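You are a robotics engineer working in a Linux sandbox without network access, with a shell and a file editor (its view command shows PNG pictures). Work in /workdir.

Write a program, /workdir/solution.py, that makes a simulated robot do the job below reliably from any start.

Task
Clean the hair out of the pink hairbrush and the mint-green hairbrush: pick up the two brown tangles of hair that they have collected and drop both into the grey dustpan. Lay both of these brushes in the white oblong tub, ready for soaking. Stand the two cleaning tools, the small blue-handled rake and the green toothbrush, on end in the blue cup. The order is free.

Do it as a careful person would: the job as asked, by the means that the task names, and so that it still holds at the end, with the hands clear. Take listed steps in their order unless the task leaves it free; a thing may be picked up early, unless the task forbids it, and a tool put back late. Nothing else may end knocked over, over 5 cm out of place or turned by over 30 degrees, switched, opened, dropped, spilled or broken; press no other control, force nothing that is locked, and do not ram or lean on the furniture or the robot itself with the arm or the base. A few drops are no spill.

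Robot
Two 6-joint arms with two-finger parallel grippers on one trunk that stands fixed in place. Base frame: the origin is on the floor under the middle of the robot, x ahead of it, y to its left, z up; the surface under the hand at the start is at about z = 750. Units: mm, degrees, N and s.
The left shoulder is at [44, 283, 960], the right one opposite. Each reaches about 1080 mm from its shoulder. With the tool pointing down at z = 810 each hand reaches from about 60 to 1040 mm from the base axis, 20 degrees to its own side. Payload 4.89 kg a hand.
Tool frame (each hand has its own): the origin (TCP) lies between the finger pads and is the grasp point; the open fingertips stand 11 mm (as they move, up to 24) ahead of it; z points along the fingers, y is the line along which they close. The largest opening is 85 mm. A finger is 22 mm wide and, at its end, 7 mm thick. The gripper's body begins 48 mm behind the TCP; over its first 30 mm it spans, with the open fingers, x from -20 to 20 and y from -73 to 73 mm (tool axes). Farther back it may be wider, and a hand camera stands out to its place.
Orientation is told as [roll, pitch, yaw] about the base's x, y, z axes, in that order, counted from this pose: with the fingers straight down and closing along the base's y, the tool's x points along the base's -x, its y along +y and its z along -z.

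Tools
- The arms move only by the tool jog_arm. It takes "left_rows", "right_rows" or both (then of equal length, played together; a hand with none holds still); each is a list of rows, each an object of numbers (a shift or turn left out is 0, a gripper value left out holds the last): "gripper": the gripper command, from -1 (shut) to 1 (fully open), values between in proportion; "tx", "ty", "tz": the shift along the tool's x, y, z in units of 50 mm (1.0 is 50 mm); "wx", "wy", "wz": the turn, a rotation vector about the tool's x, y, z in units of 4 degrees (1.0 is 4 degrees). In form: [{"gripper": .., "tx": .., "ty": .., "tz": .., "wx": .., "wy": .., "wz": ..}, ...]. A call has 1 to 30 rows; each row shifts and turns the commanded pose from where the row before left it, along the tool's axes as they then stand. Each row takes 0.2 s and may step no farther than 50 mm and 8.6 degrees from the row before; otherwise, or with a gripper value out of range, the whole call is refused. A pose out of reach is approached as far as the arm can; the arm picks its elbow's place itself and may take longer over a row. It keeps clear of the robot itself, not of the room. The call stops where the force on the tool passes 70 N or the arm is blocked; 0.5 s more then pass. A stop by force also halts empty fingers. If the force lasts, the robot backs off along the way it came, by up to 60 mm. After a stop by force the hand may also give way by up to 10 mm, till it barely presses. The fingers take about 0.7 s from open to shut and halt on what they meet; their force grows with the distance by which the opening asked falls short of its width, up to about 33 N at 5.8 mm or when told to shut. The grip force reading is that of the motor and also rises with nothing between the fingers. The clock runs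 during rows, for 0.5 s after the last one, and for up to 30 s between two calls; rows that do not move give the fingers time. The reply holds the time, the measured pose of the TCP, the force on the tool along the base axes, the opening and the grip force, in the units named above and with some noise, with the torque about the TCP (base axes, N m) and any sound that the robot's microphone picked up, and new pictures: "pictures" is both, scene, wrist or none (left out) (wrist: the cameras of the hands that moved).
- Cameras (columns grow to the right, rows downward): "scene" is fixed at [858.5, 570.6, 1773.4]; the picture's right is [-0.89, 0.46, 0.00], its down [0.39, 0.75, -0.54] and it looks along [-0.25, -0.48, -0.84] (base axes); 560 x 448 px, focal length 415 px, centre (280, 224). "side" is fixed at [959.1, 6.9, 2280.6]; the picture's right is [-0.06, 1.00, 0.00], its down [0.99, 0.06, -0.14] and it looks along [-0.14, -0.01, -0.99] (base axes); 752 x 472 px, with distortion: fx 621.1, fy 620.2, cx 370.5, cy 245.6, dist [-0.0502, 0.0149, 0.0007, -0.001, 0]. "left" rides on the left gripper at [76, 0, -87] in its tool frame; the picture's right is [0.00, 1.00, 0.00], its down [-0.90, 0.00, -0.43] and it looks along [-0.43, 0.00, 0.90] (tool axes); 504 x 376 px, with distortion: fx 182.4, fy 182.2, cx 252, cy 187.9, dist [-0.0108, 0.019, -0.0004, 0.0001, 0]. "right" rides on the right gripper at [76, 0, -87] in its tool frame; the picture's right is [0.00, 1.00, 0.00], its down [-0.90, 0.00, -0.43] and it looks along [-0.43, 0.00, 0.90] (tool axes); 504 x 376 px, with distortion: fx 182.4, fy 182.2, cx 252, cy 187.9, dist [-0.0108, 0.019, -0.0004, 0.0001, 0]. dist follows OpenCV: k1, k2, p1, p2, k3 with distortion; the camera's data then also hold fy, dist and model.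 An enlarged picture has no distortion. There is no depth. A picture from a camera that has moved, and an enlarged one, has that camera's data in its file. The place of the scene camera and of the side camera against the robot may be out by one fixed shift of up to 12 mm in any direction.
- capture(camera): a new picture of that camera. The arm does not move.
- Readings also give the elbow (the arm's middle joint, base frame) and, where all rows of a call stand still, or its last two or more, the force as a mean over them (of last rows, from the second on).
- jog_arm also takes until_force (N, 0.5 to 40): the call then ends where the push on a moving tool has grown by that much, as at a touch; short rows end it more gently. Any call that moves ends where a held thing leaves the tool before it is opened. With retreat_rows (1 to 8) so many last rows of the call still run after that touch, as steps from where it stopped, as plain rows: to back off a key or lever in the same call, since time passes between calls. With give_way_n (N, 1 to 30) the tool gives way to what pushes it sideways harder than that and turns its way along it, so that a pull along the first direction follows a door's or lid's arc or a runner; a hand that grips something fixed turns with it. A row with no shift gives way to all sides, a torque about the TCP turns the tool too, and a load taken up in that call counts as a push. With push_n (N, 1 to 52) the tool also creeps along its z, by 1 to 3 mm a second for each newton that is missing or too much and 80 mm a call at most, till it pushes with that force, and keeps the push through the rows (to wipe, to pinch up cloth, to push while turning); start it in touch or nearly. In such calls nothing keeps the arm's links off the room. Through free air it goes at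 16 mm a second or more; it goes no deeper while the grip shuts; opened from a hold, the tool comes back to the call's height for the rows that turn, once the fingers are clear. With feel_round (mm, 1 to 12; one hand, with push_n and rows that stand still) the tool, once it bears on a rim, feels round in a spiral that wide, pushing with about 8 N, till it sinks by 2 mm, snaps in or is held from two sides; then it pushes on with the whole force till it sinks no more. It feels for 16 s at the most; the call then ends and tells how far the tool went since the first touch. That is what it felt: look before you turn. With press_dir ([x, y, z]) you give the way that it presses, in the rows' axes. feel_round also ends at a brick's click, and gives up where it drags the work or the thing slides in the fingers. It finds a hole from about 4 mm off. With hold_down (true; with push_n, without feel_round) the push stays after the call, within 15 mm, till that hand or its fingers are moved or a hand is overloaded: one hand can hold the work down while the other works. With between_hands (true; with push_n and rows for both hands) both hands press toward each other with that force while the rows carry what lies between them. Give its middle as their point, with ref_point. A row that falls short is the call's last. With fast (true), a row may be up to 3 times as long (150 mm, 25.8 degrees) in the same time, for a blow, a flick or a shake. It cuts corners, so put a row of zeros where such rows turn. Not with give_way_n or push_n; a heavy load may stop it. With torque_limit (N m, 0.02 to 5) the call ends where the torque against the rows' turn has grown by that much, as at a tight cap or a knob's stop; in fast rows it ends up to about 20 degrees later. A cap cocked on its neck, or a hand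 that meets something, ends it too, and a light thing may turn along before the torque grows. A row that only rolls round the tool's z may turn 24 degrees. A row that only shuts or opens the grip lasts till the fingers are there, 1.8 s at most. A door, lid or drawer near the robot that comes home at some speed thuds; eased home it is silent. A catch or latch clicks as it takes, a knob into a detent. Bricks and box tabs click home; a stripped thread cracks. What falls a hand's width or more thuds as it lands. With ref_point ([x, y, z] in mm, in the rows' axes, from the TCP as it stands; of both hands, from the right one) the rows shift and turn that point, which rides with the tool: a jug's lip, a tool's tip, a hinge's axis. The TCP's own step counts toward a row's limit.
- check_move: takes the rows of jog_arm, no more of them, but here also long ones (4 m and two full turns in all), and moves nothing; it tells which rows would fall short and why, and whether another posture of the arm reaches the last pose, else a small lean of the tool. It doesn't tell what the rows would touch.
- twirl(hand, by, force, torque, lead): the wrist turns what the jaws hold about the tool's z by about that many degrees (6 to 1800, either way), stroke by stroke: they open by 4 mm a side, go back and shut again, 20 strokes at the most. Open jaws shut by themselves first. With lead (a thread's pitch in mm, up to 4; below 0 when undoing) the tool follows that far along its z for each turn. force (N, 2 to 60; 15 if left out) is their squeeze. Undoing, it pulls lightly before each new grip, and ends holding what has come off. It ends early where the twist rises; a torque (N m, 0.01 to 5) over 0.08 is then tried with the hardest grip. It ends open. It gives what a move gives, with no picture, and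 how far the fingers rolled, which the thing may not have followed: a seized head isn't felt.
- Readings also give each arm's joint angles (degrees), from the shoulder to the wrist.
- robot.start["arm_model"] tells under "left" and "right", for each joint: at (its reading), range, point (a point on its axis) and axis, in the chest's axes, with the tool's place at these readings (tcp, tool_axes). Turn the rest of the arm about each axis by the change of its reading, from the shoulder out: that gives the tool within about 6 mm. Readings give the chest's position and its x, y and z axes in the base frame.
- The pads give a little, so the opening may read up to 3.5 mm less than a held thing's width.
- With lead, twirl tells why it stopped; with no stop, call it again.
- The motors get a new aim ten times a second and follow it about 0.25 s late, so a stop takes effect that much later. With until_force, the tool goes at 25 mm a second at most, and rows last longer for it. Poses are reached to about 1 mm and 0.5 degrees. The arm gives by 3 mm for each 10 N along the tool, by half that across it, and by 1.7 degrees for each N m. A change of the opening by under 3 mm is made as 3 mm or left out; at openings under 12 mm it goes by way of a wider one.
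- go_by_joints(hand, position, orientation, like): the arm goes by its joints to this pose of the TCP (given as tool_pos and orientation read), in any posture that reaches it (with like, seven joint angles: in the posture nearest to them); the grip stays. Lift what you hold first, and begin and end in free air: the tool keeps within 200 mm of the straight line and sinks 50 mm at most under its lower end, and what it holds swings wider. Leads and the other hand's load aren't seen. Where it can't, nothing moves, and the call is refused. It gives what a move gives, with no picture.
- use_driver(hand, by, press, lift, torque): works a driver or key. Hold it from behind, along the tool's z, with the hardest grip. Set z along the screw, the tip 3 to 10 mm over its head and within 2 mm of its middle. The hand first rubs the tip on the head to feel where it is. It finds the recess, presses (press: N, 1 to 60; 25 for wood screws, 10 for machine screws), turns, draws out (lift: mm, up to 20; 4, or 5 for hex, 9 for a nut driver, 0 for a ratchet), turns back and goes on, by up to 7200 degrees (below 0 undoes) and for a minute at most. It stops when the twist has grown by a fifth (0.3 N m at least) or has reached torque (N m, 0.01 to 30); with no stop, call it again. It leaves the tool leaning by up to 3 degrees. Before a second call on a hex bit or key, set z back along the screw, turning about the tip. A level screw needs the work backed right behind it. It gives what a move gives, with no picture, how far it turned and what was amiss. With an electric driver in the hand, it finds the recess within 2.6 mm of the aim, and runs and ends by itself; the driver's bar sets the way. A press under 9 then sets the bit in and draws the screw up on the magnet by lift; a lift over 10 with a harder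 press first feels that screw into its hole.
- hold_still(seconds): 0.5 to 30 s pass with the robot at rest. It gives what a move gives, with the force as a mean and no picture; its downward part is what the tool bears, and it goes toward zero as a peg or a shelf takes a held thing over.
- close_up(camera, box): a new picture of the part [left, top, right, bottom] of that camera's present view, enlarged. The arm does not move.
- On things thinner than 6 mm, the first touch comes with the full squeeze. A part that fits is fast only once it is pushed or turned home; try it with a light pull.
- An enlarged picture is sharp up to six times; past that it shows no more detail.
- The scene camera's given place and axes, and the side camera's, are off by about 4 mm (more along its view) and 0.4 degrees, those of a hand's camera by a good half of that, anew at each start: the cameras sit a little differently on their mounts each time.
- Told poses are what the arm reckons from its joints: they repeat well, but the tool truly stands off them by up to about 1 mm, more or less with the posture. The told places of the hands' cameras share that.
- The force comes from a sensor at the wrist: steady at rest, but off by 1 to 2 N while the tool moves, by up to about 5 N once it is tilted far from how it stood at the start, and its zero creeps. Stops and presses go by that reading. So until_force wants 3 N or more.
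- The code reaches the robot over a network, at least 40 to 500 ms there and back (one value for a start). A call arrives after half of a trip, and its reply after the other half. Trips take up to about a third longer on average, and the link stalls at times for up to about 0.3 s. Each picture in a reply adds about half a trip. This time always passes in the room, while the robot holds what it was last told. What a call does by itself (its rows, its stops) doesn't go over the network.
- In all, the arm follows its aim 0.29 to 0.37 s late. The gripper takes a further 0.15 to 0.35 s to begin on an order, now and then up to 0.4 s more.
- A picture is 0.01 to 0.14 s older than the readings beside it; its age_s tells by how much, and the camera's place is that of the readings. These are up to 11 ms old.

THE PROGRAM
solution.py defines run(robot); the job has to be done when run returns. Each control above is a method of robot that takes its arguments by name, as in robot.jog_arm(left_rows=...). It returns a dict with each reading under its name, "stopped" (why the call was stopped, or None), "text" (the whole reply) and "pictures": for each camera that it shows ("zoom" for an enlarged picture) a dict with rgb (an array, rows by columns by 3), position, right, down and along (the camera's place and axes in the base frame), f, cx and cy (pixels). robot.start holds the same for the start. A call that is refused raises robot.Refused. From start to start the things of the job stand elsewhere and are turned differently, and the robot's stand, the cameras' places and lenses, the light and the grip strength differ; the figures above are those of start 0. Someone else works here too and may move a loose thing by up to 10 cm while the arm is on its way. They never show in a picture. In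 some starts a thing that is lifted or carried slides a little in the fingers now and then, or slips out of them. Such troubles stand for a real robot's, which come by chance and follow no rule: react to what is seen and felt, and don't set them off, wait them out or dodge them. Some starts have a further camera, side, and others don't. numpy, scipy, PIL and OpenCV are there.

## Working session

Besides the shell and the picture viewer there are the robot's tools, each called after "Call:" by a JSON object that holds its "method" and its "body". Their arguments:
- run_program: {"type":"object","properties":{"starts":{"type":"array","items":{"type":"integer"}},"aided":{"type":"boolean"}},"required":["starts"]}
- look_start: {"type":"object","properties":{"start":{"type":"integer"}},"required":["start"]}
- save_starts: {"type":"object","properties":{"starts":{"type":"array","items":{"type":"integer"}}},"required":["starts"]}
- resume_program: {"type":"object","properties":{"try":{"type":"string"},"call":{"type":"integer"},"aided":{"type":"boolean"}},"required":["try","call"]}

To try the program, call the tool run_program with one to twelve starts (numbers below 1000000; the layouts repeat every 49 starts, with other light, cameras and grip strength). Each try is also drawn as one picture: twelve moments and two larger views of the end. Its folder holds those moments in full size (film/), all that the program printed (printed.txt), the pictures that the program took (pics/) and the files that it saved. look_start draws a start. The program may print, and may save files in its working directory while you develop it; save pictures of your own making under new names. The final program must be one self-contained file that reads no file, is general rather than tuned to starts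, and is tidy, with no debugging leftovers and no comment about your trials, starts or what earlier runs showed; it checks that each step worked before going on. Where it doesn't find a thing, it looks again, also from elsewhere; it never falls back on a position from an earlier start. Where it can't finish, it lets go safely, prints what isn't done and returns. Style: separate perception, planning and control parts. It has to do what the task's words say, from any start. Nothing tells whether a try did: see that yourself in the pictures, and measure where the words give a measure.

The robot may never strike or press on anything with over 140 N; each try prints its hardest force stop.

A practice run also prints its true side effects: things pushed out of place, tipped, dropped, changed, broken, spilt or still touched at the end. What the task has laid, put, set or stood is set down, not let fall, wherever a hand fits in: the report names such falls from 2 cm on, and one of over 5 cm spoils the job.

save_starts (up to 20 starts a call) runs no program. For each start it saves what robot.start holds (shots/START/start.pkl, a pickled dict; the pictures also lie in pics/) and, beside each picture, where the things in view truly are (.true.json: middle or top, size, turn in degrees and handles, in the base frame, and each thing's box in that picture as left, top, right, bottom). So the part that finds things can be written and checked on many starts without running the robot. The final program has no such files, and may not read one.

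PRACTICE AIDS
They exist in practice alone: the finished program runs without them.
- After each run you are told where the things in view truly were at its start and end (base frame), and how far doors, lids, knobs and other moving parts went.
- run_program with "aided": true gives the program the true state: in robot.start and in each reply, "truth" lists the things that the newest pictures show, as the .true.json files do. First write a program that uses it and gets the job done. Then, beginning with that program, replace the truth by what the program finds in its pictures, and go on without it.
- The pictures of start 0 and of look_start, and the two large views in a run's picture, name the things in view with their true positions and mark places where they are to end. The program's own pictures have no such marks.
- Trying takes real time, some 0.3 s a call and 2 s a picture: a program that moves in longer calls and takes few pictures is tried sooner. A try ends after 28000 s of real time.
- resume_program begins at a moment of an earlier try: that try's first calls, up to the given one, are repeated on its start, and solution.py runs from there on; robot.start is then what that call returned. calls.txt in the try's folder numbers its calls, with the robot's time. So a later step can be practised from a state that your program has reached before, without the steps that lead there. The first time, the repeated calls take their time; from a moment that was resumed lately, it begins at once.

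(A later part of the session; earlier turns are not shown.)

```bash
cd /workdir && sed -n '1,330p' src/c_planning.py
```

```text
# =============================================================================
# Planning
# =============================================================================

Posture = namedtuple("Posture", "tool elbow wrist knuckle sideways strain")


class Arm:
    """Closed-form kinematics, elbow up. A state is the TCP's x, y, z and the wrist's pitch, roll and spin."""

    def __init__(self, model, chest):
        points, sideways = np.array(model["point"]), np.array(model["axis"][1])
        self.base = points[0] + chest
        self.upper = np.linalg.norm(np.cross(points[3] - points[1], sideways))
        self.fore = np.linalg.norm(np.cross(points[4] - points[3], sideways))
        self.link, self.hand = np.abs(np.array(model["axis"][5:]) @ (model["tcp"] - points[5]))
        self.offset = (points[5] - points[0]) @ sideways
        self.ranges = np.array(model["range"]) + (4, -4)

    def bearing(self, points, offset=0.0):
        x, y = np.moveaxis(points[..., :2] - self.base[:2], -1, 0)
        return np.degrees(np.arctan2(y, x) - np.arcsin(np.clip(offset / np.hypot(x, y), -1, 1)))

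    def state_of(self, tools):
        heading = self.bearing(tools[..., :3, 3] - self.hand * tools[..., :3, 2], self.offset)
        wrist = turn("z", -heading) @ tools @ DOWN
        angles = [np.arctan2(wrist[..., 0, 2], wrist[..., 2, 2]), np.arcsin(-wrist[..., 1, 2].clip(-1, 1)),
                  np.arctan2(wrist[..., 1, 0], wrist[..., 1, 1])]
        return np.concatenate([tools[..., :3, 3], np.degrees(np.stack(angles, axis=-1))], axis=-1)

    def posture(self, states, least_bend=12.0):
        """The tool's pose and the arm's joints for each state; the strain is infinite out of reach."""
        point, (pitch, roll, spin) = states[..., :3], np.moveaxis(states[..., 3:], -1, 0)
        heading = turn("z", self.bearing(point, self.offset + self.hand * np.sin(np.radians(roll))))
        link = heading @ turn("y", pitch)
        tool = moved(link @ turn("x", roll) @ turn("z", spin) @ DOWN, point)
        knuckle = point - self.hand * tool[..., :3, 2]
        ahead, sideways = heading[..., :3, 0], heading[..., :3, 1] * self.offset
        wrist = knuckle - self.link * link[..., :3, 0] - sideways
        out, rise = np.sum((wrist - self.base) * ahead, axis=-1), wrist[..., 2] - self.base[2]
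        cosine = (out ** 2 + rise ** 2 - self.upper ** 2 - self.fore ** 2) / (2 * self.upper * self.fore)
        bend = np.arccos(cosine.clip(-1, 1))
        lean = np.arctan2(out, rise) - np.arctan2(self.fore * np.sin(bend), self.upper + self.fore * np.cos(bend))
        elbow = self.base + self.upper * (np.sin(lean)[..., None] * ahead + np.cos(lean)[..., None] * UP)
        lean, bend = np.degrees(lean), np.degrees(bend)
        allowed = (bend > least_bend) & (bend < 150) & (np.abs(roll) < 72) & (out > 120)
        for joint, angle in ((1, lean), (4, lean + bend - pitch), (6, spin)):
            allowed &= (angle > self.ranges[joint, 0]) & (angle < self.ranges[joint, 1])
        strain = 12 * ramp(bend, 40, 12) + np.abs(spin) / 25 + np.abs(roll) / 15
        return Posture(tool, elbow, wrist, knuckle, sideways, np.where(allowed, strain, np.inf))

    def strain(self, tools):
        """The strain of each tool pose; infinite where the arm can't take it."""
        posture = self.posture(self.state_of(tools))
        return np.where(twist(posture.tool, tools) < 1, posture.strain, np.inf)

    def link_spheres(self, posture):
        """Centres and radii of spheres that fill the arm from the shoulder to the last joint."""
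        _, elbow, wrist, knuckle, sideways, _ = posture
        links = ((self.base + sideways, elbow + sideways, 8, 58), (elbow, wrist, 10, 50),
                 (wrist, wrist + sideways, 5, 58), (wrist + sideways, knuckle, 4, 54))
        centres = np.concatenate([np.linspace(a, b, count, axis=-2) for a, b, count, _ in links], axis=-2)
        return centres, np.concatenate([np.full(count, radius) for _, _, count, radius in links])

    def boxes(self, tool):
        """Boxes that hold the arm and its hand at this tool pose."""
        centres, radii = self.link_spheres(self.posture(self.state_of(tool)))
        links = [(shift(centre), np.full(3, radius)) for centre, radius in zip(centres[::2], radii[::2])]
        return links + boxes_at(tool @ shift(0, 0, -270), HAND_BOXES)


# The gripper's base, the wrist, the camera and the connector, as spheres in the tool frame.
HAND_BODY = np.array([(0, 0, z, 42) for z in range(-112, -270, -30)] + [(50, 0, -100, 12), (-52, 0, -140, 30)]
                     + [(x, y, z, 14) for x in (74, 92) for y in (-9, 9) for z in (-92, -110)], float)
# The same parts, the jaws and the fingers, as boxes from 270 mm behind the TCP on.
HAND_BOXES = [(-42, 42, -42, 42, 200), (-82, 106, -28, 28, 192), (-20, 20, -70, 70, 245), (-11, 11, -35, 35, 294)]

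FOOTPRINTS = {TUB: [(-135, 135, -76, 76, TUB_HEIGHT)], DUSTPAN: [(-43, 172, -123, 123, 55)]}
# The wall, and the left end of the counter, where other things are kept.
ROOM_BOXES = [(COUNTER_BACK, COUNTER_BACK + 400, -2000, 2000, 2000),
              (-60, COUNTER_BACK, COUNTER_LEFT + 20, 2000, 40), (0, COUNTER_BACK, COUNTER_LEFT + 170, 2000, 220)]
ROBOT_BOXES = [(-150, 170, -560, 560, 60), (-80, 60, -50, 50, 1200)]
PARKED = {"left": moved(DOWN, (400, 640, 1170)), "right": moved(DOWN, (400, -640, 1170))}
PARKED_BOXES = {"left": [(-50, 480, 480, 850, 750), (-50, 245, 230, 480, 750)],
                "right": [(-50, 480, -850, -480, 750), (-50, 245, -480, -230, 750)]}
SURVEY_POSES = {hand: [moved(turn("y", pitch) @ DOWN, (x, y, 1223)) for x, pitch in ((470, 1), (760, -14))]
                for hand, y in (("left", 300), ("right", -230))}
TANGLE_OPENING = 54.0
GRASP_SLACK = 22.0
FLOORS = {TUB: TUB_FLOOR, DUSTPAN: PAN_FLOOR}
# Berths for a brush in the tub, as (offset from its middle, roll that leans the hand off the wall, lift).
# The makeshift ones are close beside the other brush or on it.
SIDE_BERTHS = lattice((33, 37, 27), (10, 15, 20, 26), [0])
MAKESHIFT_BERTHS = lattice((-10, 0, 14, 27), (0, 4, 10, 20), (12, 20, 28, 38))
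MAKESHIFT_COST = 60.0
CUP_RETREAT = shift(0, 0, -100)
CUP_BERTH = "the room that a tool in the cup may lean into"


def boxes_at(pose, boxes):
    """Boxes as pairs of the frame at their middle and their half sizes."""
    return [(pose @ shift((x0 + x1) / 2, (y0 + y1) / 2, top / 2), np.array([x1 - x0, y1 - y0, top]) / 2)
            for x0, x1, y0, y1, top in boxes]


def skin(name):
    """Points spread over a rod's underside and top."""
    return np.vstack([lattice(np.linspace(x0, x1, int((x1 - x0) / 10) + 2), (y0, 0, y1), (2, top))
                      for x0, x1, y0, y1, top in BOXES[name]])


def distance_to(boxes, centres, radii=0.0, enough=40.0):
    """For each row of spheres, its least distance to the boxes, up to `enough`."""
    radii = np.broadcast_to(radii, centres.shape[:-1])
    least = np.full(radii.shape, enough)
    for pose, half in boxes:
        extent = np.abs(pose[:3, :3]) @ half + enough
        near = np.abs(centres[..., 0] - pose[0, 3]) - radii < extent[0]
        near &= np.abs(centres[..., 1] - pose[1, 3]) - radii < extent[1]
        if near.any():
            beyond = np.abs((centres[near] - pose[:3, 3]) @ pose[:3, :3]) - half
            distance = np.linalg.norm(np.maximum(beyond, 0), axis=1) + np.minimum(beyond.max(axis=1), 0)
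            least[near] = np.minimum(least[near], distance - radii[near])
    return least.min(axis=-1)


def tips_at(orientations, points, opening):
    """Tool poses whose shut fingers reach down to the points, and no corner of the open ones lower."""
    lean_x, lean_y = orientations[..., 2, 0], orientations[..., 2, 1]
    corner = -np.sign(lean_x) * 11 * ramp(np.abs(lean_x), 0.1, 0.7)
    tools = moved(orientations, points - fingertip(10) * orientations[..., :3, 2]
                  - corner[..., None] * orientations[..., :3, 0] * (1, 1, 0))
    return moved(tools, (11 * np.abs(lean_x) + (opening / 2 + 7) * np.abs(lean_y))[..., None] * UP)


def approach(tools, rise, back):
    """For each tool pose the way to it: a pose to look from, one close above it, and itself."""
    jaw = tools[..., :3, 1]
    above = moved(tools, rise * unit(UP - jaw * jaw[..., 2:]))
    return np.stack([moved(above, back * unit(UP - 2 * tools[..., :3, 2])), above, tools], axis=-3)


def rod_grasps(name, for_cup):
    """For each grip of a rod: the opening, tool poses in its frame with the fingertips down beside it, and costs."""
    rod = ROD[name]
    if for_cup:
        pitch, roll, spin = lattice((-28, -35, -45), [0], [180]).T
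    else:
        pitch, roll, spin = lattice(range(-60, 61, 10), (0, -5, 5) if name in BRUSHES else [0], (0, 180)).T
    orientations = turn("x", roll) @ turn("y", pitch) @ turn("z", spin) @ DOWN
    handle_unseen = (spin == 180) == (name in BRUSHES)
    costs = 0.5 * np.abs(pitch) + 5 * np.abs(roll) + 8 * handle_unseen
    for rank, (x, width) in enumerate([rod.standing_grip] if for_cup else rod.grips):
        tips = np.array([x, 0, 0.3 if name in BRUSHES else -0.7])
        yield width + GRASP_SLACK, tips_at(orientations, tips, width + GRASP_SLACK), costs + 15 * rank


Way = namedtuple("Way", "hand look above touch end opening cost")
Goal = namedtuple("Goal", "vessel poses costs rise back")
Load = namedtuple("Load", "name pose way")


class Planner:
    """Chooses hands, grasps, releases and paths that are in reach and keep clear of the scene."""

    def __init__(self, start, scene):
        self.arms = {hand: Arm(start["arm_model"][hand], start["chest position"]) for hand in HANDS}
        self.scene = scene
        self.failed_poses = {hand: [] for hand in HANDS}

    # ---- collisions

    def obstacles(self, hand, without=(), beside=()):
        """The boxes that a hand has to keep out of; `beside` are poses of the other hand, which else is parked."""
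        scene, other = self.scene, other_hand(hand)
        boxes = boxes_at(flat(0, 0), ROBOT_BOXES + PARKED_BOXES[other])
        for tool in beside:
            boxes += self.arms[other].boxes(tool)
        if scene.counter is not None:
            boxes += boxes_at(scene.counter, ROOM_BOXES)
        for name, pose in scene.poses.items():
            if name not in without:
                boxes += boxes_at(pose, BOXES[name])
        if CUP in scene.poses:
            for angle in range(45, 360, 45):
                boxes += boxes_at(scene.poses[CUP] @ turn("z", angle), BOXES[CUP])
            for name, pose in scene.standing.items():
                length = 2 * ROD[name].half_length
                if CUP_BERTH not in without:
                    boxes += boxes_at(scene.poses[CUP], [(*(0.45 * length * np.array([-1, 1, -1, 1])), length)])
                elif pose is not None:
                    boxes += boxes_at(pose, [(-length / 2, length / 2 - CUP_HEIGHT, -15, 15, 12)])
        if TANGLE not in without:
            for (x, y, z), _ in scene.tangles:
                boxes += boxes_at(flat(x, y), [(-16, 16, -16, 16, 1.5 * (z - TABLE))])
        return boxes

    def clearance(self, hand, posture, opening, boxes, load=None):
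        """The room to spare round the arm, the hand and its load (points in the tool frame)."""
        fingers = gripper_spheres(opening)
        centres, radii = self.arms[hand].link_spheres(posture)
        centres = np.concatenate([centres, carry(posture.tool, HAND_BODY[:, :3])], axis=-2)
        radii = np.concatenate([radii + 10, HAND_BODY[:, 3] + 8])
        room = np.minimum(distance_to(boxes, centres, radii), np.min(centres[..., 2] - radii, axis=-1) - TABLE - 12)
        room = np.minimum(room, distance_to(boxes, carry(posture.tool, fingers[:, :3]), fingers[:, 3] + 3))
        return room if load is None else np.minimum(room, distance_to(boxes, carry(posture.tool, load)))

    def _strain(self, hand, ways):
        arm = self.arms[hand]
        unbroken = np.ptp(arm.state_of(ways)[..., 5], axis=-1) < 90
        tried = sum(np.any((gap(ways, pose) < 25) & (twist(ways, pose) < 15), axis=-1)
                    for pose in self.failed_poses[hand])
        return np.where(unbroken, arm.strain(ways).max(axis=-1) + 25 * tried, np.inf)

    def _crowding(self, hand, ways, opening, boxes, load=None):
        """A cost for how near each way comes to the boxes, the fingers' shutting at its end included."""
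        arm = self.arms[hand]
        states = arm.state_of(ways)
        between = np.linspace(states[:, :-1], states[:, 1:], 3, endpoint=False)
        states = np.concatenate([*between, states[:, -1:]], axis=1)
        room = self.clearance(hand, arm.posture(states), opening, boxes, load).min(axis=-1)
        fingers = np.vstack([gripper_spheres(width) for width in np.arange(opening, -1, -14)])
        room = np.minimum(room, distance_to(boxes, carry(ways[:, -1], fingers[:, :3]), fingers[:, 3] + 3))
        return np.where(room > 0, 12 * ramp(room, 8, 0), np.inf)

    def _best(self, hands, ways, costs, opening, without, load=None, beside=()):
        """The cheapest of the ways that one of the hands can go, or None."""
        best = None
        for hand in hands:
            totals = costs + self._strain(hand, ways)
            order = np.argsort(totals)[:np.isfinite(totals).sum()]
            boxes = self.obstacles(hand, without, beside)
            for first in range(0, len(order), 24):
                batch = order[first:first + 24]
                if best and totals[batch[0]] >= best.cost - 4:
                    break
                checked = totals[batch] + self._crowding(hand, ways[batch], opening, boxes, load)
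                if checked.min() < (best.cost if best else np.inf):
                    best = Way(hand, *ways[batch[np.argmin(checked)], [0, 1, 2, -1]], opening, checked.min())
        return best

    # ---- free moves

    def path(self, hand, start, end, opening, load, other_tool):
        """Tool poses from one free pose to another: the lowest roomy path, else the least tight one; or None."""
        arm, boxes = self.arms[hand], self.obstacles(hand, beside=[other_tool])
        ends = arm.state_of(np.array([start, end]))
        ends[:, 5] = ends[:, 5].clip(*(arm.ranges[6] * 0.999))
        spare = self.clearance(hand, arm.posture(ends), opening, boxes, load) - 2
        detours = lattice(range(0, 361, 30), (0, 40, 120, 240))
        best, best_slack = None, -np.inf
        for lift, swerve in sorted(detours.tolist(), key=lambda detour: detour[0] + 1.5 * detour[1]):
            states = self._detour(arm.base, ends, lift, swerve)
            posture = arm.posture(states, least_bend=5.0)
            if not np.all(np.isfinite(posture.strain) | (gap(posture.tool, start) < 60)):
                continue
            room = self.clearance(hand, posture, opening, boxes, load)
            wanted = np.minimum(spare[0] + 0.1 * gap(posture.tool, start), spare[1] + 0.1 * gap(posture.tool, end))
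            slack = np.min(room - np.minimum(wanted, 22))
            if slack > best_slack + 1 and np.all(room > np.minimum(wanted, 0)):
                best, best_slack = posture.tool, slack
            if best_slack > 0:
                break
        return best

    @staticmethod
    def _detour(shoulder, ends, lift, swerve):
        """States between two ends: raised, and drawn in where they are far out, else bowed out round the shoulder."""
        is_far = np.linalg.norm(ends[:, :3] - shoulder, axis=1, keepdims=True) > 650
        first, last = vias = ends.copy()
        vias[:, :2] += swerve * is_far * unit(shoulder[:2] - ends[:, :2])
        vias[:, 2] = np.maximum(vias[:, 2], ends[:, 2].min() + lift)
        middle = vias.mean(axis=0)
        middle[:2] += swerve * ~is_far.any() * unit(middle[:2] - shoulder[:2])
        legs = []
        for a, b in itertools.pairwise([ends[0], first, middle, last, ends[1]]):
            count = int(np.ceil(max(np.linalg.norm(b[:3] - a[:3]) / 15, np.linalg.norm(b[3:] - a[3:]) / 4)))
            legs.append(np.linspace(a, b, count, endpoint=False))
        return np.vstack(legs + [ends[1:]])

    def viewpoints(self, point, distance):
        """Ways of one hand, each a single pose, from which its camera sees a point from above and from two sides."""
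        options = []
        for hand in HANDS:
            tilt, extra = lattice(range(0, 51, 10), (0, 70, 140)).T
            tools = turn("z", self.arms[hand].bearing(point)) @ turn("y", -tilt) @ DOWN
            tools = moved(tools, point - (distance + extra)[:, None] * tools[:, :3, 2])
            costs = 0.5 * tilt + 0.1 * extra
            options.append([self._best([hand], approach(tools @ shift(*offset, 0), 0, 0), costs, OPEN, ())
                            for offset in ((-70, 0), (-20, 80), (-20, -80))])
        ways = min(options, key=lambda option: sum(way.cost if way else 100 for way in option))
        return [way for way in ways if way]

    # ---- tangles

    def pinch(self, tangle, retry=0, hands=HANDS, last=None, beside=()):
        """The way to pinch a tangle right above what it rests on; each retry aims a little differently."""
        if tangle.support in BRUSHES:
            tools, costs = self._pinches_on_brush(tangle, retry)
            without = (TANGLE, tangle.support)
        else:
            tools, costs = self._pinches_on_level(tangle, retry)
            without = (TANGLE,)
        hands = [hand for hand in hands if self.drop(hand)]
        costs = costs + unlike(tools, last)
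        return self._best(hands, approach(tools, 40, 55), costs, TANGLE_OPENING, without, beside=beside)

    def _pinches_on_brush(self, tangle, retry):
        """The hair's middle between the pads and the fingertips off the bristles, best shutting across the brush."""
        spin, pitch, roll = lattice(range(0, 360, 15), range(-20, 21, 5), (0, -6, 6, -12, 12)).T
        heading = turn("z", yaw_of(self.scene.poses[tangle.support]) + spin)
        orientations = heading @ turn("y", pitch) @ turn("x", roll) @ DOWN
        depth = (0.7, 0.35, 1.0)[retry % 3] * (tangle.point[2] - TABLE - BRISTLE_HEIGHT + 3)
        depth = np.maximum(depth - 0.12 * np.abs(pitch) - 0.1 * np.abs(roll), 3.2 - ramp(np.abs(pitch), 5, 15))
        points = tangle.point + depth[:, None] * orientations[:, :3, 2] + (2.0, -2.0)[retry % 2] * heading[:, :3, 0]
        costs = (0.7 * np.abs(pitch) + 1.5 * np.abs(roll) + 5 * (1 - np.cos(np.radians(spin)))
                 + 12 * np.abs(np.sin(np.radians(spin))))
        return moved(orientations, points - fingertip(10) * orientations[:, :3, 2]), costs

    @staticmethod
    def _pinches_on_level(tangle, retry):
        spin, pitch, aside = lattice(range(0, 360, 15), range(-50, 51, 10), (0, -6, 6)).T
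        point = np.r_[tangle.point[:2], TABLE + FLOORS.get(tangle.support, 0) + 0.5]
        points = point + (aside - 0.1 * pitch)[:, None] * turn("z", spin)[:, :3, 0]
        variety = 20 * (retry > 0) * np.sin(np.radians(spin - 60 * retry)) ** 2
        return (tips_at(turn("z", spin) @ turn("y", pitch) @ DOWN, points, TANGLE_OPENING),
                0.7 * np.abs(pitch) + 3 * np.abs(aside) + variety)

    def hold(self, brush, last=None):
```

```bash
cd /workdir && sed -n '331,620p' src/c_planning.py
```

```text
        """The way to hold a brush down by its handle so that the other hand can pinch its tangle, or None."""
        tangle, options = self.scene.hair_on(brush), []
        for hand in hands_for(last):
            pinch = self.pinch(tangle, hands=[other_hand(hand)])
            if pinch is None:
                continue
            tools, costs = self._presses(brush, hand, lattice((-80, -60, -40, -15), [0], [13]))
            apart = np.linalg.norm((spot(tools, 0, 0, -150) - tangle.point)[:, :2], axis=1)
            costs = costs + pinch.cost + 40 * ramp(apart, 220, 140) + unlike(tools, last)
            way = self._best([hand], approach(tools, 20, 85), costs, 0, (brush,), beside=[pinch.look, pinch.touch])
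            if way and self.pinch(tangle, hands=[pinch.hand], beside=[way.look, way.touch]):
                options.append(way)
        return cheapest(options)

    def sidestep(self, way):
        """A single pose beside a way's first, with room under the hand for a brush's head."""
        asides = np.array([50, -50, 30, -30])
        tools = way.look @ flat(0, asides, z=0)
        head = lattice(range(-30, 31, 15), range(-30, 31, 15), (30, 55))
        return self._best([way.hand], approach(tools, 0, 0), 50 - np.abs(asides), 0, (TANGLE,), head)

    def drop(self, hand, last=None):
        """The way to let a tangle go just above a free part of the dustpan's floor."""
        points = carry(self.scene.poses[DUSTPAN], lattice([45], (-45, 0, 45), [PAN_FLOOR + 20]))
        taken = sum(100 * ramp(np.linalg.norm(points - tangle.point, axis=1), 90, 20) for tangle in self.scene.tangles)
        which, spin, pitch = lattice(range(3), range(0, 360, 15), (0, -15, 15)).T
        which = which.astype(int)
        tools = tips_at(turn("z", spin) @ turn("y", pitch) @ DOWN, points[which], TANGLE_OPENING)
        costs = (taken + np.array([0, 20, 0]))[which] + 0.5 * np.abs(pitch) + unlike(tools, last)
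        return self._best([hand], approach(tools, 70, 70), costs, TANGLE_OPENING, (TANGLE,))

    # ---- brushes and tools

    def goal(self, name):
        return self._tub_goal(name) if name in BRUSHES else self._cup_goal(name)

    def _tub_goal(self, name):
        """Free poses along the tub's sides, and makeshift ones too if no hand easily gets to one of those."""
        opening, grasps, costs = next(rod_grasps(name, False))
        goal = self._berths_goal(name, SIDE_BERTHS)
        if self._transfer(name, np.eye(4), bare_ways(HANDS, [grasps[np.argmin(costs)]], opening), goal):
            return goal
        return self._berths_goal(name, np.vstack([SIDE_BERTHS, MAKESHIFT_BERTHS]))

    def _berths_goal(self, name, berths):
        tub, axis = self.scene.poses[TUB], ROD[name].height
        side, which, yaw = lattice((-1, 1), range(len(berths)), (0, 180)).T
        offset, roll, lift = berths[which.astype(int)].T
        poses = (tub @ flat(0, side * offset, z=TUB_FLOOR + axis + 2 + 0.4 * roll + lift)
                 @ turn("x", side * roll) @ turn("z", yaw) @ shift(0, 0, -axis))
        costs = 0.3 * roll + np.where(lift > 0, MAKESHIFT_COST + 2 * lift, 0.8 * np.abs(offset - 33))
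        free = distance_to(self.obstacles(HANDS[0], (name, TUB, TANGLE)), carry(poses, skin(name))) > 2
        return Goal(TUB, poses[free], costs[free], 95, 50)

    def _cup_goal(self, name):
        """Poses in the cup that lean away from the hand, lest the tool fall into it, and along a tool already there."""
        heading, lean, lift = lattice(range(0, 360, 10), (14, 9, 4), (4, 9)).T
        toward_hand = turn("z", heading)[:, :3, 0]
        feet, costs = 7 * toward_hand, 2 * (14 - lean) + lift
        for other in self.scene.standing.values():
            if other is not None:
                free_side = unit(other[:3, 0] * (1, 1, 0))
                feet, costs = 16 * free_side + 8 * UP, costs + 30 * (1 - toward_hand @ free_side)
        poses = turn("z", heading) @ turn("y", 90 - lean) @ shift(-ROD[name].half_length, 0, -ROD[name].height)
        poses = moved(poses, spot(self.scene.poses[CUP], 0, 0, CUP_FLOOR) + feet + lift[:, None] * UP)
        return Goal(CUP, poses, costs, 125 if self.scene.standing else 115, 80)

    @staticmethod
    def table_goal(pose):
        return Goal(None, moved(pose, 2 * UP)[None], np.zeros(1), 40, 55)

    def release(self, load, goal, last=None):
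        """The way to bring a held rod to one of the goal's poses."""
        name, held, grasp = load
        tools = goal.poses @ inverse(held)
        ways = approach(tools, goal.rise, goal.back)
        costs = goal.costs + unlike(tools, last)
        without = (name, TANGLE, CUP_BERTH) if goal.vessel == CUP else (name, TANGLE)
        if goal.vessel == CUP:
            costs = costs + self.arms[grasp.hand].strain(tools @ CUP_RETREAT)
        if goal.vessel:
            ways, costs = self._looking_past_load(ways, costs, goal.vessel)
        costs = costs + 20 * (self.scene.inset(ways[:, 0, :3, 3]) < 50)
        if last:
            costs = costs + 30 * ramp(gap(ways[:, 0], last.look), 20, 40)
        opening = grasp.opening - GRASP_SLACK + (11 if name in BRUSHES else 26)
        return self._best([grasp.hand], ways, costs, opening, without, carry(held, skin(name)))

    def lenient_release(self, load, goal, last=None):
        """As a release, but a rod that has swung in the fingers may be laid down with one end first."""
        for pitch in [0] if goal.vessel == CUP else (0, -6, 6, -12, 12):
            way = self.release(load, goal._replace(poses=moved(goal.poses @ turn("y", pitch), abs(pitch) * UP)), last)
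            if way:
                return way
        return None

    @staticmethod
    def _looking_past_load(ways, costs, vessel):
        """The ways, each with several first poses from which the vessel is seen beside the load."""
        above = ways[:, 1]
        if vessel == CUP:
            looks = [(above @ shift(0, aside, -40) @ turn("y", 12), 0) for aside in (50, -50)]
        else:
            uphill = above[:, :3, 1] * np.sign(above[:, 2:3, 1])
            looks = [(moved(ways[:, 0], aside * uphill), 0.25 * (130 - aside)) for aside in (130, 100, 50, 0)]
        return (np.concatenate([np.concatenate([look[:, None], ways[:, 1:]], axis=1) for look, _ in looks]),
                np.concatenate([costs + cost for _, cost in looks]))

    def _grasps(self, name, pose, hand, for_cup, last=None):
        """All the ways to grasp a rod at this pose with this hand, cheapest first."""
        boxes, found = self.obstacles(hand, (name, TANGLE, CUP_BERTH)), []
        for opening, grasps, costs in rod_grasps(name, for_cup):
            ways = approach(pose @ grasps, 25, 80)
            costs = costs + self._strain(hand, ways) + unlike(ways[:, 2], last)
            usable = np.isfinite(costs)
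            if usable.any():
                costs[usable] += self._crowding(hand, ways[usable], opening, boxes)
            found += [Way(hand, *way, way[-1], opening, cost) for way, cost in zip(ways, costs) if np.isfinite(cost)]
        return sorted(found, key=lambda way: way.cost)

    def _in_easy_reach(self, hand, goal, held):
        """The goal without the poses to which a hand can't bring a rod, held like this, with reach to spare."""
        arm = self.arms[hand]
        above = approach(goal.poses @ inverse(held), goal.rise, goal.back)[:, 1]
        strain = arm.strain(moved(above, 12 * unit(above[:, :3, 3] - arm.base)))
        return goal._replace(poses=goal.poses[np.isfinite(strain)], costs=goal.costs[np.isfinite(strain)])

    def _transfer(self, name, pose, grasps, goal):
        """The best of the first few grasps from which the rod can be brought to the goal, or None."""
        options = []
        for grasp in grasps:
            load = Load(name, inverse(grasp.touch) @ pose, grasp)
            near = self._in_easy_reach(grasp.hand, goal, load.pose)
            if len(near.poses):
                release = self.release(load, near)
                options.append(release and grasp._replace(cost=grasp.cost + release.cost))
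                if len(options) == 8 or release and release.cost < MAKESHIFT_COST:
                    break
        return cheapest(options)

    def grasp(self, name, goal, last=None, pose=None):
        """The way to grasp a rod so that the same hand can bring it to the goal, or None."""
        pose = self.scene.poses[name] if pose is None else pose
        return cheapest(self._transfer(name, pose, self._grasps(name, pose, hand, goal.vessel == CUP, last), goal)
                        for hand in hands_for(last))

    def lift(self, load):
        """The way of a grasp, but leading out away from the counter's edge where that is near and there is room."""
        name, held, grasp = load
        heading, length = lattice(range(0, 360, 15), range(0, 201, 50)).T
        asides = turn("z", heading)[:, :3, 0] * length[:, None]
        offsets = np.linspace(grasp.look[:3, 3] - grasp.above[:3, 3] + asides, 0, 5, axis=1)
        ways = moved(np.broadcast_to(grasp.above, offsets.shape[:2] + (4, 4)), offsets)
        costs = 60 * ramp(self.scene.inset(spot(ways[:, 0] @ held, 0, 0, 0)), 160, -40) + 0.1 * length
        sway = lattice(np.linspace(-1.1, 1.1, 21) * ROD[name].half_length, range(-15, 16, 10), (-10, 10))
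        way = self._best([grasp.hand], ways, costs, grasp.opening, (name, TANGLE), carry(held, sway))
        return grasp._replace(look=way.look) if way else grasp

    def is_attainable(self, name, goal):
        """Whether some grasp would bring a rod to the goal, wherever it lay."""
        opening, grasps, costs = next(rod_grasps(name, goal.vessel == CUP))
        return any(self._transfer(name, np.eye(4), bare_ways([hand], grasps[np.argsort(costs)], opening), goal)
                   for hand in HANDS)

    def free_places(self, name):
        """Level poses for a rod on the open counter, with a cost for the nearness of other things and of edges."""
        poses = flat(*lattice(range(300, 951, 40), range(-280, 321, 40), range(0, 360, 30)).T)
        points = carry(poses, lattice(np.linspace(-1, 1, 9) * ROD[name].half_length, [0], [10]))
        boxes = [box for other, pose in self.scene.poses.items() if other != name
                 for box in boxes_at(pose, BOXES[other] + FOOTPRINTS.get(other, []))]
        boxes += [box for (x, y, _), _ in self.scene.tangles for box in boxes_at(flat(x, y), [(-20, 20, -20, 20, 20)])]
        room = distance_to(boxes, points, enough=110.0)
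        seam = np.abs((spot(poses, -25, 0, 0) - self.scene.counter[:3, 3]) @ self.scene.counter[:3, 0])
        inset = self.scene.inset(points).min(axis=1)
        usable = (inset > 60) & (room > 45) & (seam > 50)
        return poses[usable], (20 * ramp(room, 110, 45) + 10 * ramp(inset, 140, 60))[usable]

    def relay(self, name, goal):
        """A place to lay a rod that can't go to its goal in one grasp, and from which it can; or None."""
        pose = self.scene.poses[name]
        grasps = {hand: self._grasps(name, pose, hand, False) for hand in HANDS}
        places, costs = self.free_places(name)
        costs = costs + gap(places, pose) / 60 + twist(places, pose) / 30
        first, last = np.full((2, len(places)), np.inf)
        _, regrasps, regrasp_costs = next(rod_grasps(name, goal.vessel == CUP))
        for hand in HANDS:
            for grasp in grasps[hand][:2]:
                ways = approach(places @ inverse(pose) @ grasp.touch, 40, 55)
                first = np.minimum(first, grasp.cost + self._strain(hand, ways))
            onward = regrasp_costs + [self._onward_cost(hand, goal, regrasp) for regrasp in regrasps]
            for index in np.argsort(onward)[:3]:
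                ways = approach(places @ regrasps[index], 25, 80)
                last = np.minimum(last, onward[index] + self._strain(hand, ways))
        costs = costs + first + last
        for index in np.argsort(costs)[:min(120, np.isfinite(costs).sum())]:
            stop = self.table_goal(places[index])
            if (any(self._transfer(name, pose, grasps[hand][:2], stop) for hand in HANDS)
                    and self.grasp(name, goal, pose=places[index])):
                return stop
        return None

    def _onward_cost(self, hand, goal, grasp):
        """The least cost, collisions aside, of reaching the goal with the tool at this pose in the rod's frame."""
        near = self._in_easy_reach(hand, goal, inverse(grasp))
        ways = approach(near.poses @ grasp, goal.rise, goal.back)
        return np.min(near.costs + self._strain(hand, ways[:, 1:]), initial=np.inf)

    def drag(self, name, last=None):
        """The way to set shut fingertips on or behind a rod and to draw it nearer and into the open, or None."""
        options = []
        for hand in hands_for(last):
            for points, pull, pull_cost in self._purchases(name, self._pulls(name, hand)):
                tools, costs = self._presses(name, hand, points)
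                ways = np.concatenate([approach(tools, 20, 85), moved(tools, pull)[:, None]], axis=1)
                options.append(self._best([hand], ways, costs + pull_cost + unlike(tools, last), 0, (name, CUP_BERTH)))
                if options[-1]:
                    break
        return cheapest(options)

    def _purchases(self, name, pulls):
        """The best pulls, each with places for the fingertips. A tool rolls under them, so it is rather pushed."""
        pose, tops = self.scene.poses[name], np.insert(ROD[name].tops, 1, 0, axis=1)
        pushes = []
        for pull, cost in pulls:
            along, across, _ = pull @ pose[:3, :3]
            if name in TOOLS and not is_propped(pose) and abs(across) > abs(along):
                pushes.append(([(tops[0, 0] - 24 * along / abs(across), -24 * np.sign(across), 0)], pull, cost - 50))
        return pushes[:8] + [(tops, pull, cost) for pull, cost in pulls[:8]]

    def _presses(self, name, hand, points):
        """Tool poses, with costs, whose shut fingertips rest on one of these points of a rod's frame."""
        pose = self.scene.poses[name]
        which, swerve, tilt, spin = lattice(range(len(points)), (0, -35, 35, -70, 70), range(0, 56, 5),
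                                            (0, -90, 90, -160, 160)).T
        heading = turn("z", self.arms[hand].bearing(pose[:3, 3]) + swerve)
        orientations = heading @ turn("y", -tilt) @ turn("z", spin) @ DOWN
        lowest = -np.clip(orientations[:, 2, :2] / 0.25, -1, 1) * (11, 7)
        tips = np.einsum("nij,nj->ni", orientations[:, :3, :3], np.c_[lowest, np.full(len(lowest), fingertip(0))])
        costs = 3 * which + 0.4 * tilt + 15 * ramp(tilt, 30, 55)
        return moved(orientations, carry(pose, points)[which.astype(int)] - tips), costs

    def _pulls(self, name, hand):
        """Level pulls along which a rod meets nothing, cheapest first."""
        pose, boxes = self.scene.poses[name], self.obstacles(hand, (name, TANGLE, CUP_BERTH))
        heading, length = lattice(range(0, 360, 15), (130, 100, 70, 45)).T
        pulls = turn("z", heading)[:, :3, 0] * length[:, None]
        points = carry(pose, skin(name)) + 12 * is_propped(pose) * UP
        stages = [points + share * pulls[:, None] for share in np.linspace(0.125, 1, 8)]
        room = np.array([distance_to(boxes, stage, enough=70.0) for stage in stages])
        usable = (room.min(axis=0) > 3) & (self.scene.inset(stages[-1]).min(axis=1) > 15)
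        remoteness = np.maximum(np.linalg.norm(pose[:2, 3] + pulls[:, :2], axis=1) - 650, 0)
        costs = 15 * ramp(room[-1], 70, 5) + 10 * ramp(room.min(axis=0), 20, 3) + 0.2 * remoteness + 0.02 * length
        return [(pulls[i], costs[i]) for i in np.argsort(costs) if usable[i]]


def spread_out(points):
    """Places on the table under these points, leaving out unknown ones and those close to an earlier one."""
    places = []
    for point in points:
        if point is not None and all(np.linalg.norm(point[:2] - place[:2]) > 80 for place in places):
            places.append(np.r_[point[:2], TABLE])
    return places


def is_propped(pose):
    return pose[2, 3] > TABLE + 8


def bare_ways(hands, tools, opening):
    """Ways that are no more than one tool pose."""
    return [Way(hand, tool, tool, tool, tool, opening, 0.0) for hand in hands for tool in tools]


def other_hand(hand):
    return HANDS[hand == "left"]


def cheapest(ways):
    return min((way for way in ways if way), key=lambda way: way.cost, default=None)


def hands_for(last):
    """A second plan keeps to the hand of the first."""
    return [last.hand] if last else HANDS


def unlike(tools, last):
    """A cost that makes a second plan keep to the tool's orientation of the first."""
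    return np.minimum(twist(tools, last.touch), 40) if last else 0.0
```

```bash
cd /workdir && sed -n '1,290p' src/d_control.py
```

```text
# =============================================================================
# Control
# =============================================================================

class Setback(Exception):
    """A step didn't work; the scene has to be looked at again."""


class NoWay(Setback):
    """A step can't be begun as things stand."""


class Hands:
    """The robot's calls, in terms of poses."""

    def __init__(self, robot):
        self.robot = robot
        self.reading = robot.start
        self.camera_errors = {hand: camera_error(robot.start["pictures"][hand], self.tool(hand)) for hand in HANDS}

    def tool(self, hand):
        pose = shift(self.reading[hand + "_tool_pos"])
        pose[:3, :3] = Rotation.from_euler("xyz", self.reading[hand + "_orientation"], degrees=True).as_matrix()
        return pose @ DOWN

    def opening(self, hand):
        return self.reading[hand + "_gripper_width"]

    def weight(self, hand):
        return -self.reading[hand + "_wrist_force"][2]

    def _jog(self, hand, rows, **options):
        for first in range(0, len(rows), 30):
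            self.reading = self.robot.jog_arm(**{hand + "_rows": rows[first:first + 30]}, **options)
            if self.reading["stopped"]:
                break
        return self.reading["stopped"]

    def follow(self, hand, poses, step=46.0, opening=None, **options):
        """Move through the poses in even rows of at most `step` mm; return why it stopped, if it did."""
        poses = np.concatenate([self.tool(hand)[None], poses])
        effort = np.maximum(gap(poses[1:], poses[:-1]) / step, twist(poses[1:], poses[:-1]) / 8.0)
        effort = np.r_[0, np.cumsum(effort + 1e-6)]
        marks = np.linspace(0, effort[-1], int(np.ceil(effort[-1])) + 1)
        points = np.column_stack([np.interp(marks, effort, column) for column in poses[:, :3, 3].T])
        turns = Slerp(effort, Rotation.from_matrix(poses[:, :3, :3]))(marks)
        shifts = turns[:-1].inv().apply(np.diff(points, axis=0)) / 50
        spins = (turns[:-1].inv() * turns[1:]).as_rotvec(degrees=True) / 4
        rows = [dict(zip(("tx", "ty", "tz", "wx", "wy", "wz"), row)) for row in np.hstack([shifts, spins]).tolist()]
        if opening is not None:
            rows[0]["gripper"] = self._command(opening)
        return self._jog(hand, rows, **options)

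    def press_along(self, hand, pull):
        """Press lightly straight down while moving by `pull`, and keep on pressing."""
        tool = self.tool(hand)
        press = {"push_n": 6, "press_dir": (-tool[2, :3]).tolist(), "hold_down": True}
        self._jog(hand, [{"tz": 0}] * 3, **press)
        if np.any(pull):
            self.follow(hand, [moved(self.tool(hand), pull)], step=8, **press)

    def set_opening(self, hand, opening):
        self._jog(hand, [{"gripper": self._command(opening)}])
        return self.opening(hand)

    @staticmethod
    def _command(opening):
        return float(np.clip(opening / 42.5 - 1, -1, 1))

    def look(self, hand, box=None):
        """The view of a hand's camera: all of it, or a part enlarged."""
        if box is None:
            picture = self.robot.capture(camera=hand)["pictures"][hand]
        else:
            picture = self.robot.close_up(camera=hand, box=[int(side) for side in box])["pictures"]["zoom"]
        tool = self.tool(hand)
        position = picture["position"] - tool[:3, :3] @ self.camera_errors[hand]
        return View({**picture, "position": position}, tool, self.opening(hand))

    def look_past_fingers(self, hand):
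        rows, columns = self.robot.start["pictures"][hand]["rgb"].shape[:2]
        return self.look(hand, (0.22 * columns, 0, 0.78 * columns, 0.56 * rows))

    def look_closely(self, hand, view, point, radius):
        """An enlargement of the part of the hand's present view round a point."""
        size = np.array(view.rays.shape[1::-1])
        half = np.clip(radius * view.focal[0] / ((point - view.position) @ view.axes[2]) / size[1], 0.085, 0.4) * size
        middle = np.clip(view.project(point), half, size - half)
        return self.look(hand, (*(middle - half), *(middle + half)))


class Job:
    """The steps of the job, each with its checks."""

    ROUNDS = 24
    TRIES = 10

    def __init__(self, robot):
        self.hands = Hands(robot)
        self.scene = Scene()
        self.planner = Planner(robot.start, self.scene)
        self.troubles = (Setback, robot.Refused)
        self.failures = Counter()
        self.put_off = Counter()
        self.in_doubt = set()
        self.last_seen = {}
        self.load = None
        self.way_in = None
        self.holding = None

    def run(self):
        """Work through what a survey shows to be undone, until one shows nothing; return what is left."""
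        self.attempt("survey", self.survey)
        for _ in range(self.ROUNDS):
            if self.next_step() is None:
                break
            for _ in (TANGLE,) + RODS:
                name = self.next_step()
                step = self.clear_hair if name == TANGLE else functools.partial(self.put_away, name)
                if name is None or not self.attempt(name, step):
                    break
                self.put_off.clear()
            self.attempt("survey", self.survey)
        for hand in HANDS:
            self.attempt("parking", functools.partial(self.park, hand))
        return self.undone()

    def next_step(self):
        """The first thing undone that can be worked on; a brush waits till it is clean."""
        steps = [name for name in self.undone() if self.failures[name] < self.TRIES and not self.scene.hair_on(name)]
        return min(steps, key=lambda name: self.put_off[name], default=None)

    def undone(self):
        scene = self.scene
        hair = [TANGLE] if scene.loose_tangles() or len(scene.tangles) < TANGLES else []
        return hair + [name for name in RODS if not scene.is_home(name) or name in self.in_doubt]

    def attempt(self, name, step):
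        """Try a step; tell whether it worked."""
        try:
            step()
        except self.troubles as trouble:
            print(f"{name}: {trouble}")
            self.failures[name] += 1
            self.put_off[name] += isinstance(trouble, NoWay) and name in self.in_doubt
            self.in_doubt.add(name)
            self.let_go_safely()
            return False
        self.in_doubt.discard(name)
        return True

    def failure_at(self, hand, pose, reason):
        """A setback that lies with the pose that was chosen, so that another is preferred next time."""
        self.planner.failed_poses[hand].append(pose)
        return Setback(reason)

    def let_go_safely(self):
        """After a setback: back out, and put what is still held back where it was, or else straight down."""
        for remedy in (self.withdraw, self.put_back, self.lower_and_open, self.stop_holding):
            try:
                remedy()
            except self.troubles as trouble:
                print(f"letting go: {trouble}")
        self.load = self.way_in = self.holding = None

    def put_back(self):
        if self.load:
            way = self.load.way
            self.travel(way.hand, way.look)
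            self.hover(way)
            self.feel(way.hand, way.touch)
            self.let_go(way)
            self.withdraw()

    def lower_and_open(self):
        if self.load:
            tool = self.hands.tool(self.load.way.hand)
            self.way_in = way = self.load.way._replace(look=tool, above=tool)
            self.feel(way.hand, moved(tool, (TABLE - tool[2, 3]) * UP))
            self.let_go(way)
            self.withdraw()

    # ---- moving

    def move(self, hand, poses, **options):
        """Move through the poses; a stop that wasn't asked for, or the loss of the load, is a setback."""
        stopped = self.hands.follow(hand, poses, **options)
        self.check_grip(stopped)
        if stopped and "until_force" not in options:
            raise Setback(stopped)

    def check_grip(self, stopped=None):
        if self.load:
            name, hand = self.load.name, self.load.way.hand
            self.last_seen[name] = self.hands.tool(hand)[:3, 3]
            if "left the tool" in (stopped or "") if name == TANGLE else self.hands.opening(hand) < 2.5:
                self.load = None
                raise Setback("it is not in the fingers")

    def travel(self, hand, pose, opening=None):
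        """Go through free air, with whatever the hand holds."""
        load = carry(self.load.pose, skin(self.load.name)) if self.holds_rod(hand) else None
        width = max(self.hands.opening(hand), opening or 0)
        tool = self.hands.tool(hand)
        path = self.planner.path(hand, tool, pose, width, load, self.hands.tool(other_hand(hand)))
        if path is None:
            if tool[2, 3] < TABLE + 350:
                self.feel(hand, moved(tool, 50 * UP))
            raise self.failure_at(hand, pose, "no free path")
        self.move(hand, path, opening=opening)

    def park(self, hand):
        if gap(self.hands.tool(hand), PARKED[hand]) > 20:
            self.travel(hand, PARKED[hand], OPEN)

    def hover(self, way):
        self.way_in = way
        self.move(way.hand, [way.look, way.above], step=20, opening=None if self.load else way.opening)

    def feel(self, hand, pose, slack=np.inf):
        """Move slowly to a pose, stopping at a touch; it is a setback to stay short by more than the slack."""
        self.move(hand, [pose], step=4.8, until_force=4.0)
        if gap(self.hands.tool(hand), pose) > slack:
            raise self.failure_at(hand, pose, "the hand was stopped short")

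    def press_on(self, name, plan):
        """Press the shut fingertips on a rod and go to the way's end; return the way, or None if there is none."""
        way = self.home_in(functools.partial(plan, name), lambda _, view: self.refind(name, view),
                           lambda view: self.scene.is_unmoved(view, name))
        if way:
            self.feel(way.hand, moved(way.touch, -UP), 12)
            pull = way.end[:3, 3] - way.touch[:3, 3]
            self.way_in = way._replace(above=moved(way.above, pull), look=moved(way.look, pull))
            self.hands.press_along(way.hand, pull)
        return way

    def let_go(self, way):
        self.load = None
        self.hands.set_opening(way.hand, way.opening)

    def withdraw(self):
        """Go back out along the way by which a hand has come down."""
        way = self.way_in
        if way:
            below = self.hands.tool(way.hand)[2, 3] < way.above[2, 3]
            self.move(way.hand, [way.above, way.look] if below else [way.look], step=15)
            self.way_in = None

    def home_in(self, plan, update, mark):
        """Look and plan until the plan holds still, and come to hover; return the way, or None if there is none.

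        `plan(last way)` makes a way, `update(hand, view)` renews the beliefs that it rests on, and
        `mark(view)` tells whether they still hold when the hand has come close.
        """
        way, before = plan(None), None
        for _ in range(6):
            if way is None:
                return None
            hand = way.hand
            update(hand, self.look_from(way))
            tool, way = self.hands.tool(hand), plan(way)
            if way and gap(way.look, tool) < 25 and twist(way.look, tool) < 25:
                self.hover(way)
                load = self.load
                if mark(self.look(hand)) and load is self.load or before and gap(before.touch, way.touch) < 4:
                    return way
                before = way
                self.withdraw()
        raise self.failure_at(hand, self.hands.tool(hand), "the plan keeps changing")

    # ---- looking

    def look(self, hand):
        """The view of a hand's camera, less the rod that the hand holds; a slide of that rod is noted."""
        view = self.hands.look(hand)
        if not self.holds_rod(hand):
            return view
        tool = self.hands.tool(hand)
        pose = slid_pose(view, self.load.name, tool, self.load.pose)
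        if pose is not None:
            self.load = self.load._replace(pose=pose)
        return view.without(self.load.name, tool @ self.load.pose)

    def look_from(self, way):
        if not self.holding:
            self.park(other_hand(way.hand))
        self.travel(way.hand, way.look, None if self.load else OPEN)
        return self.look(way.hand)
```

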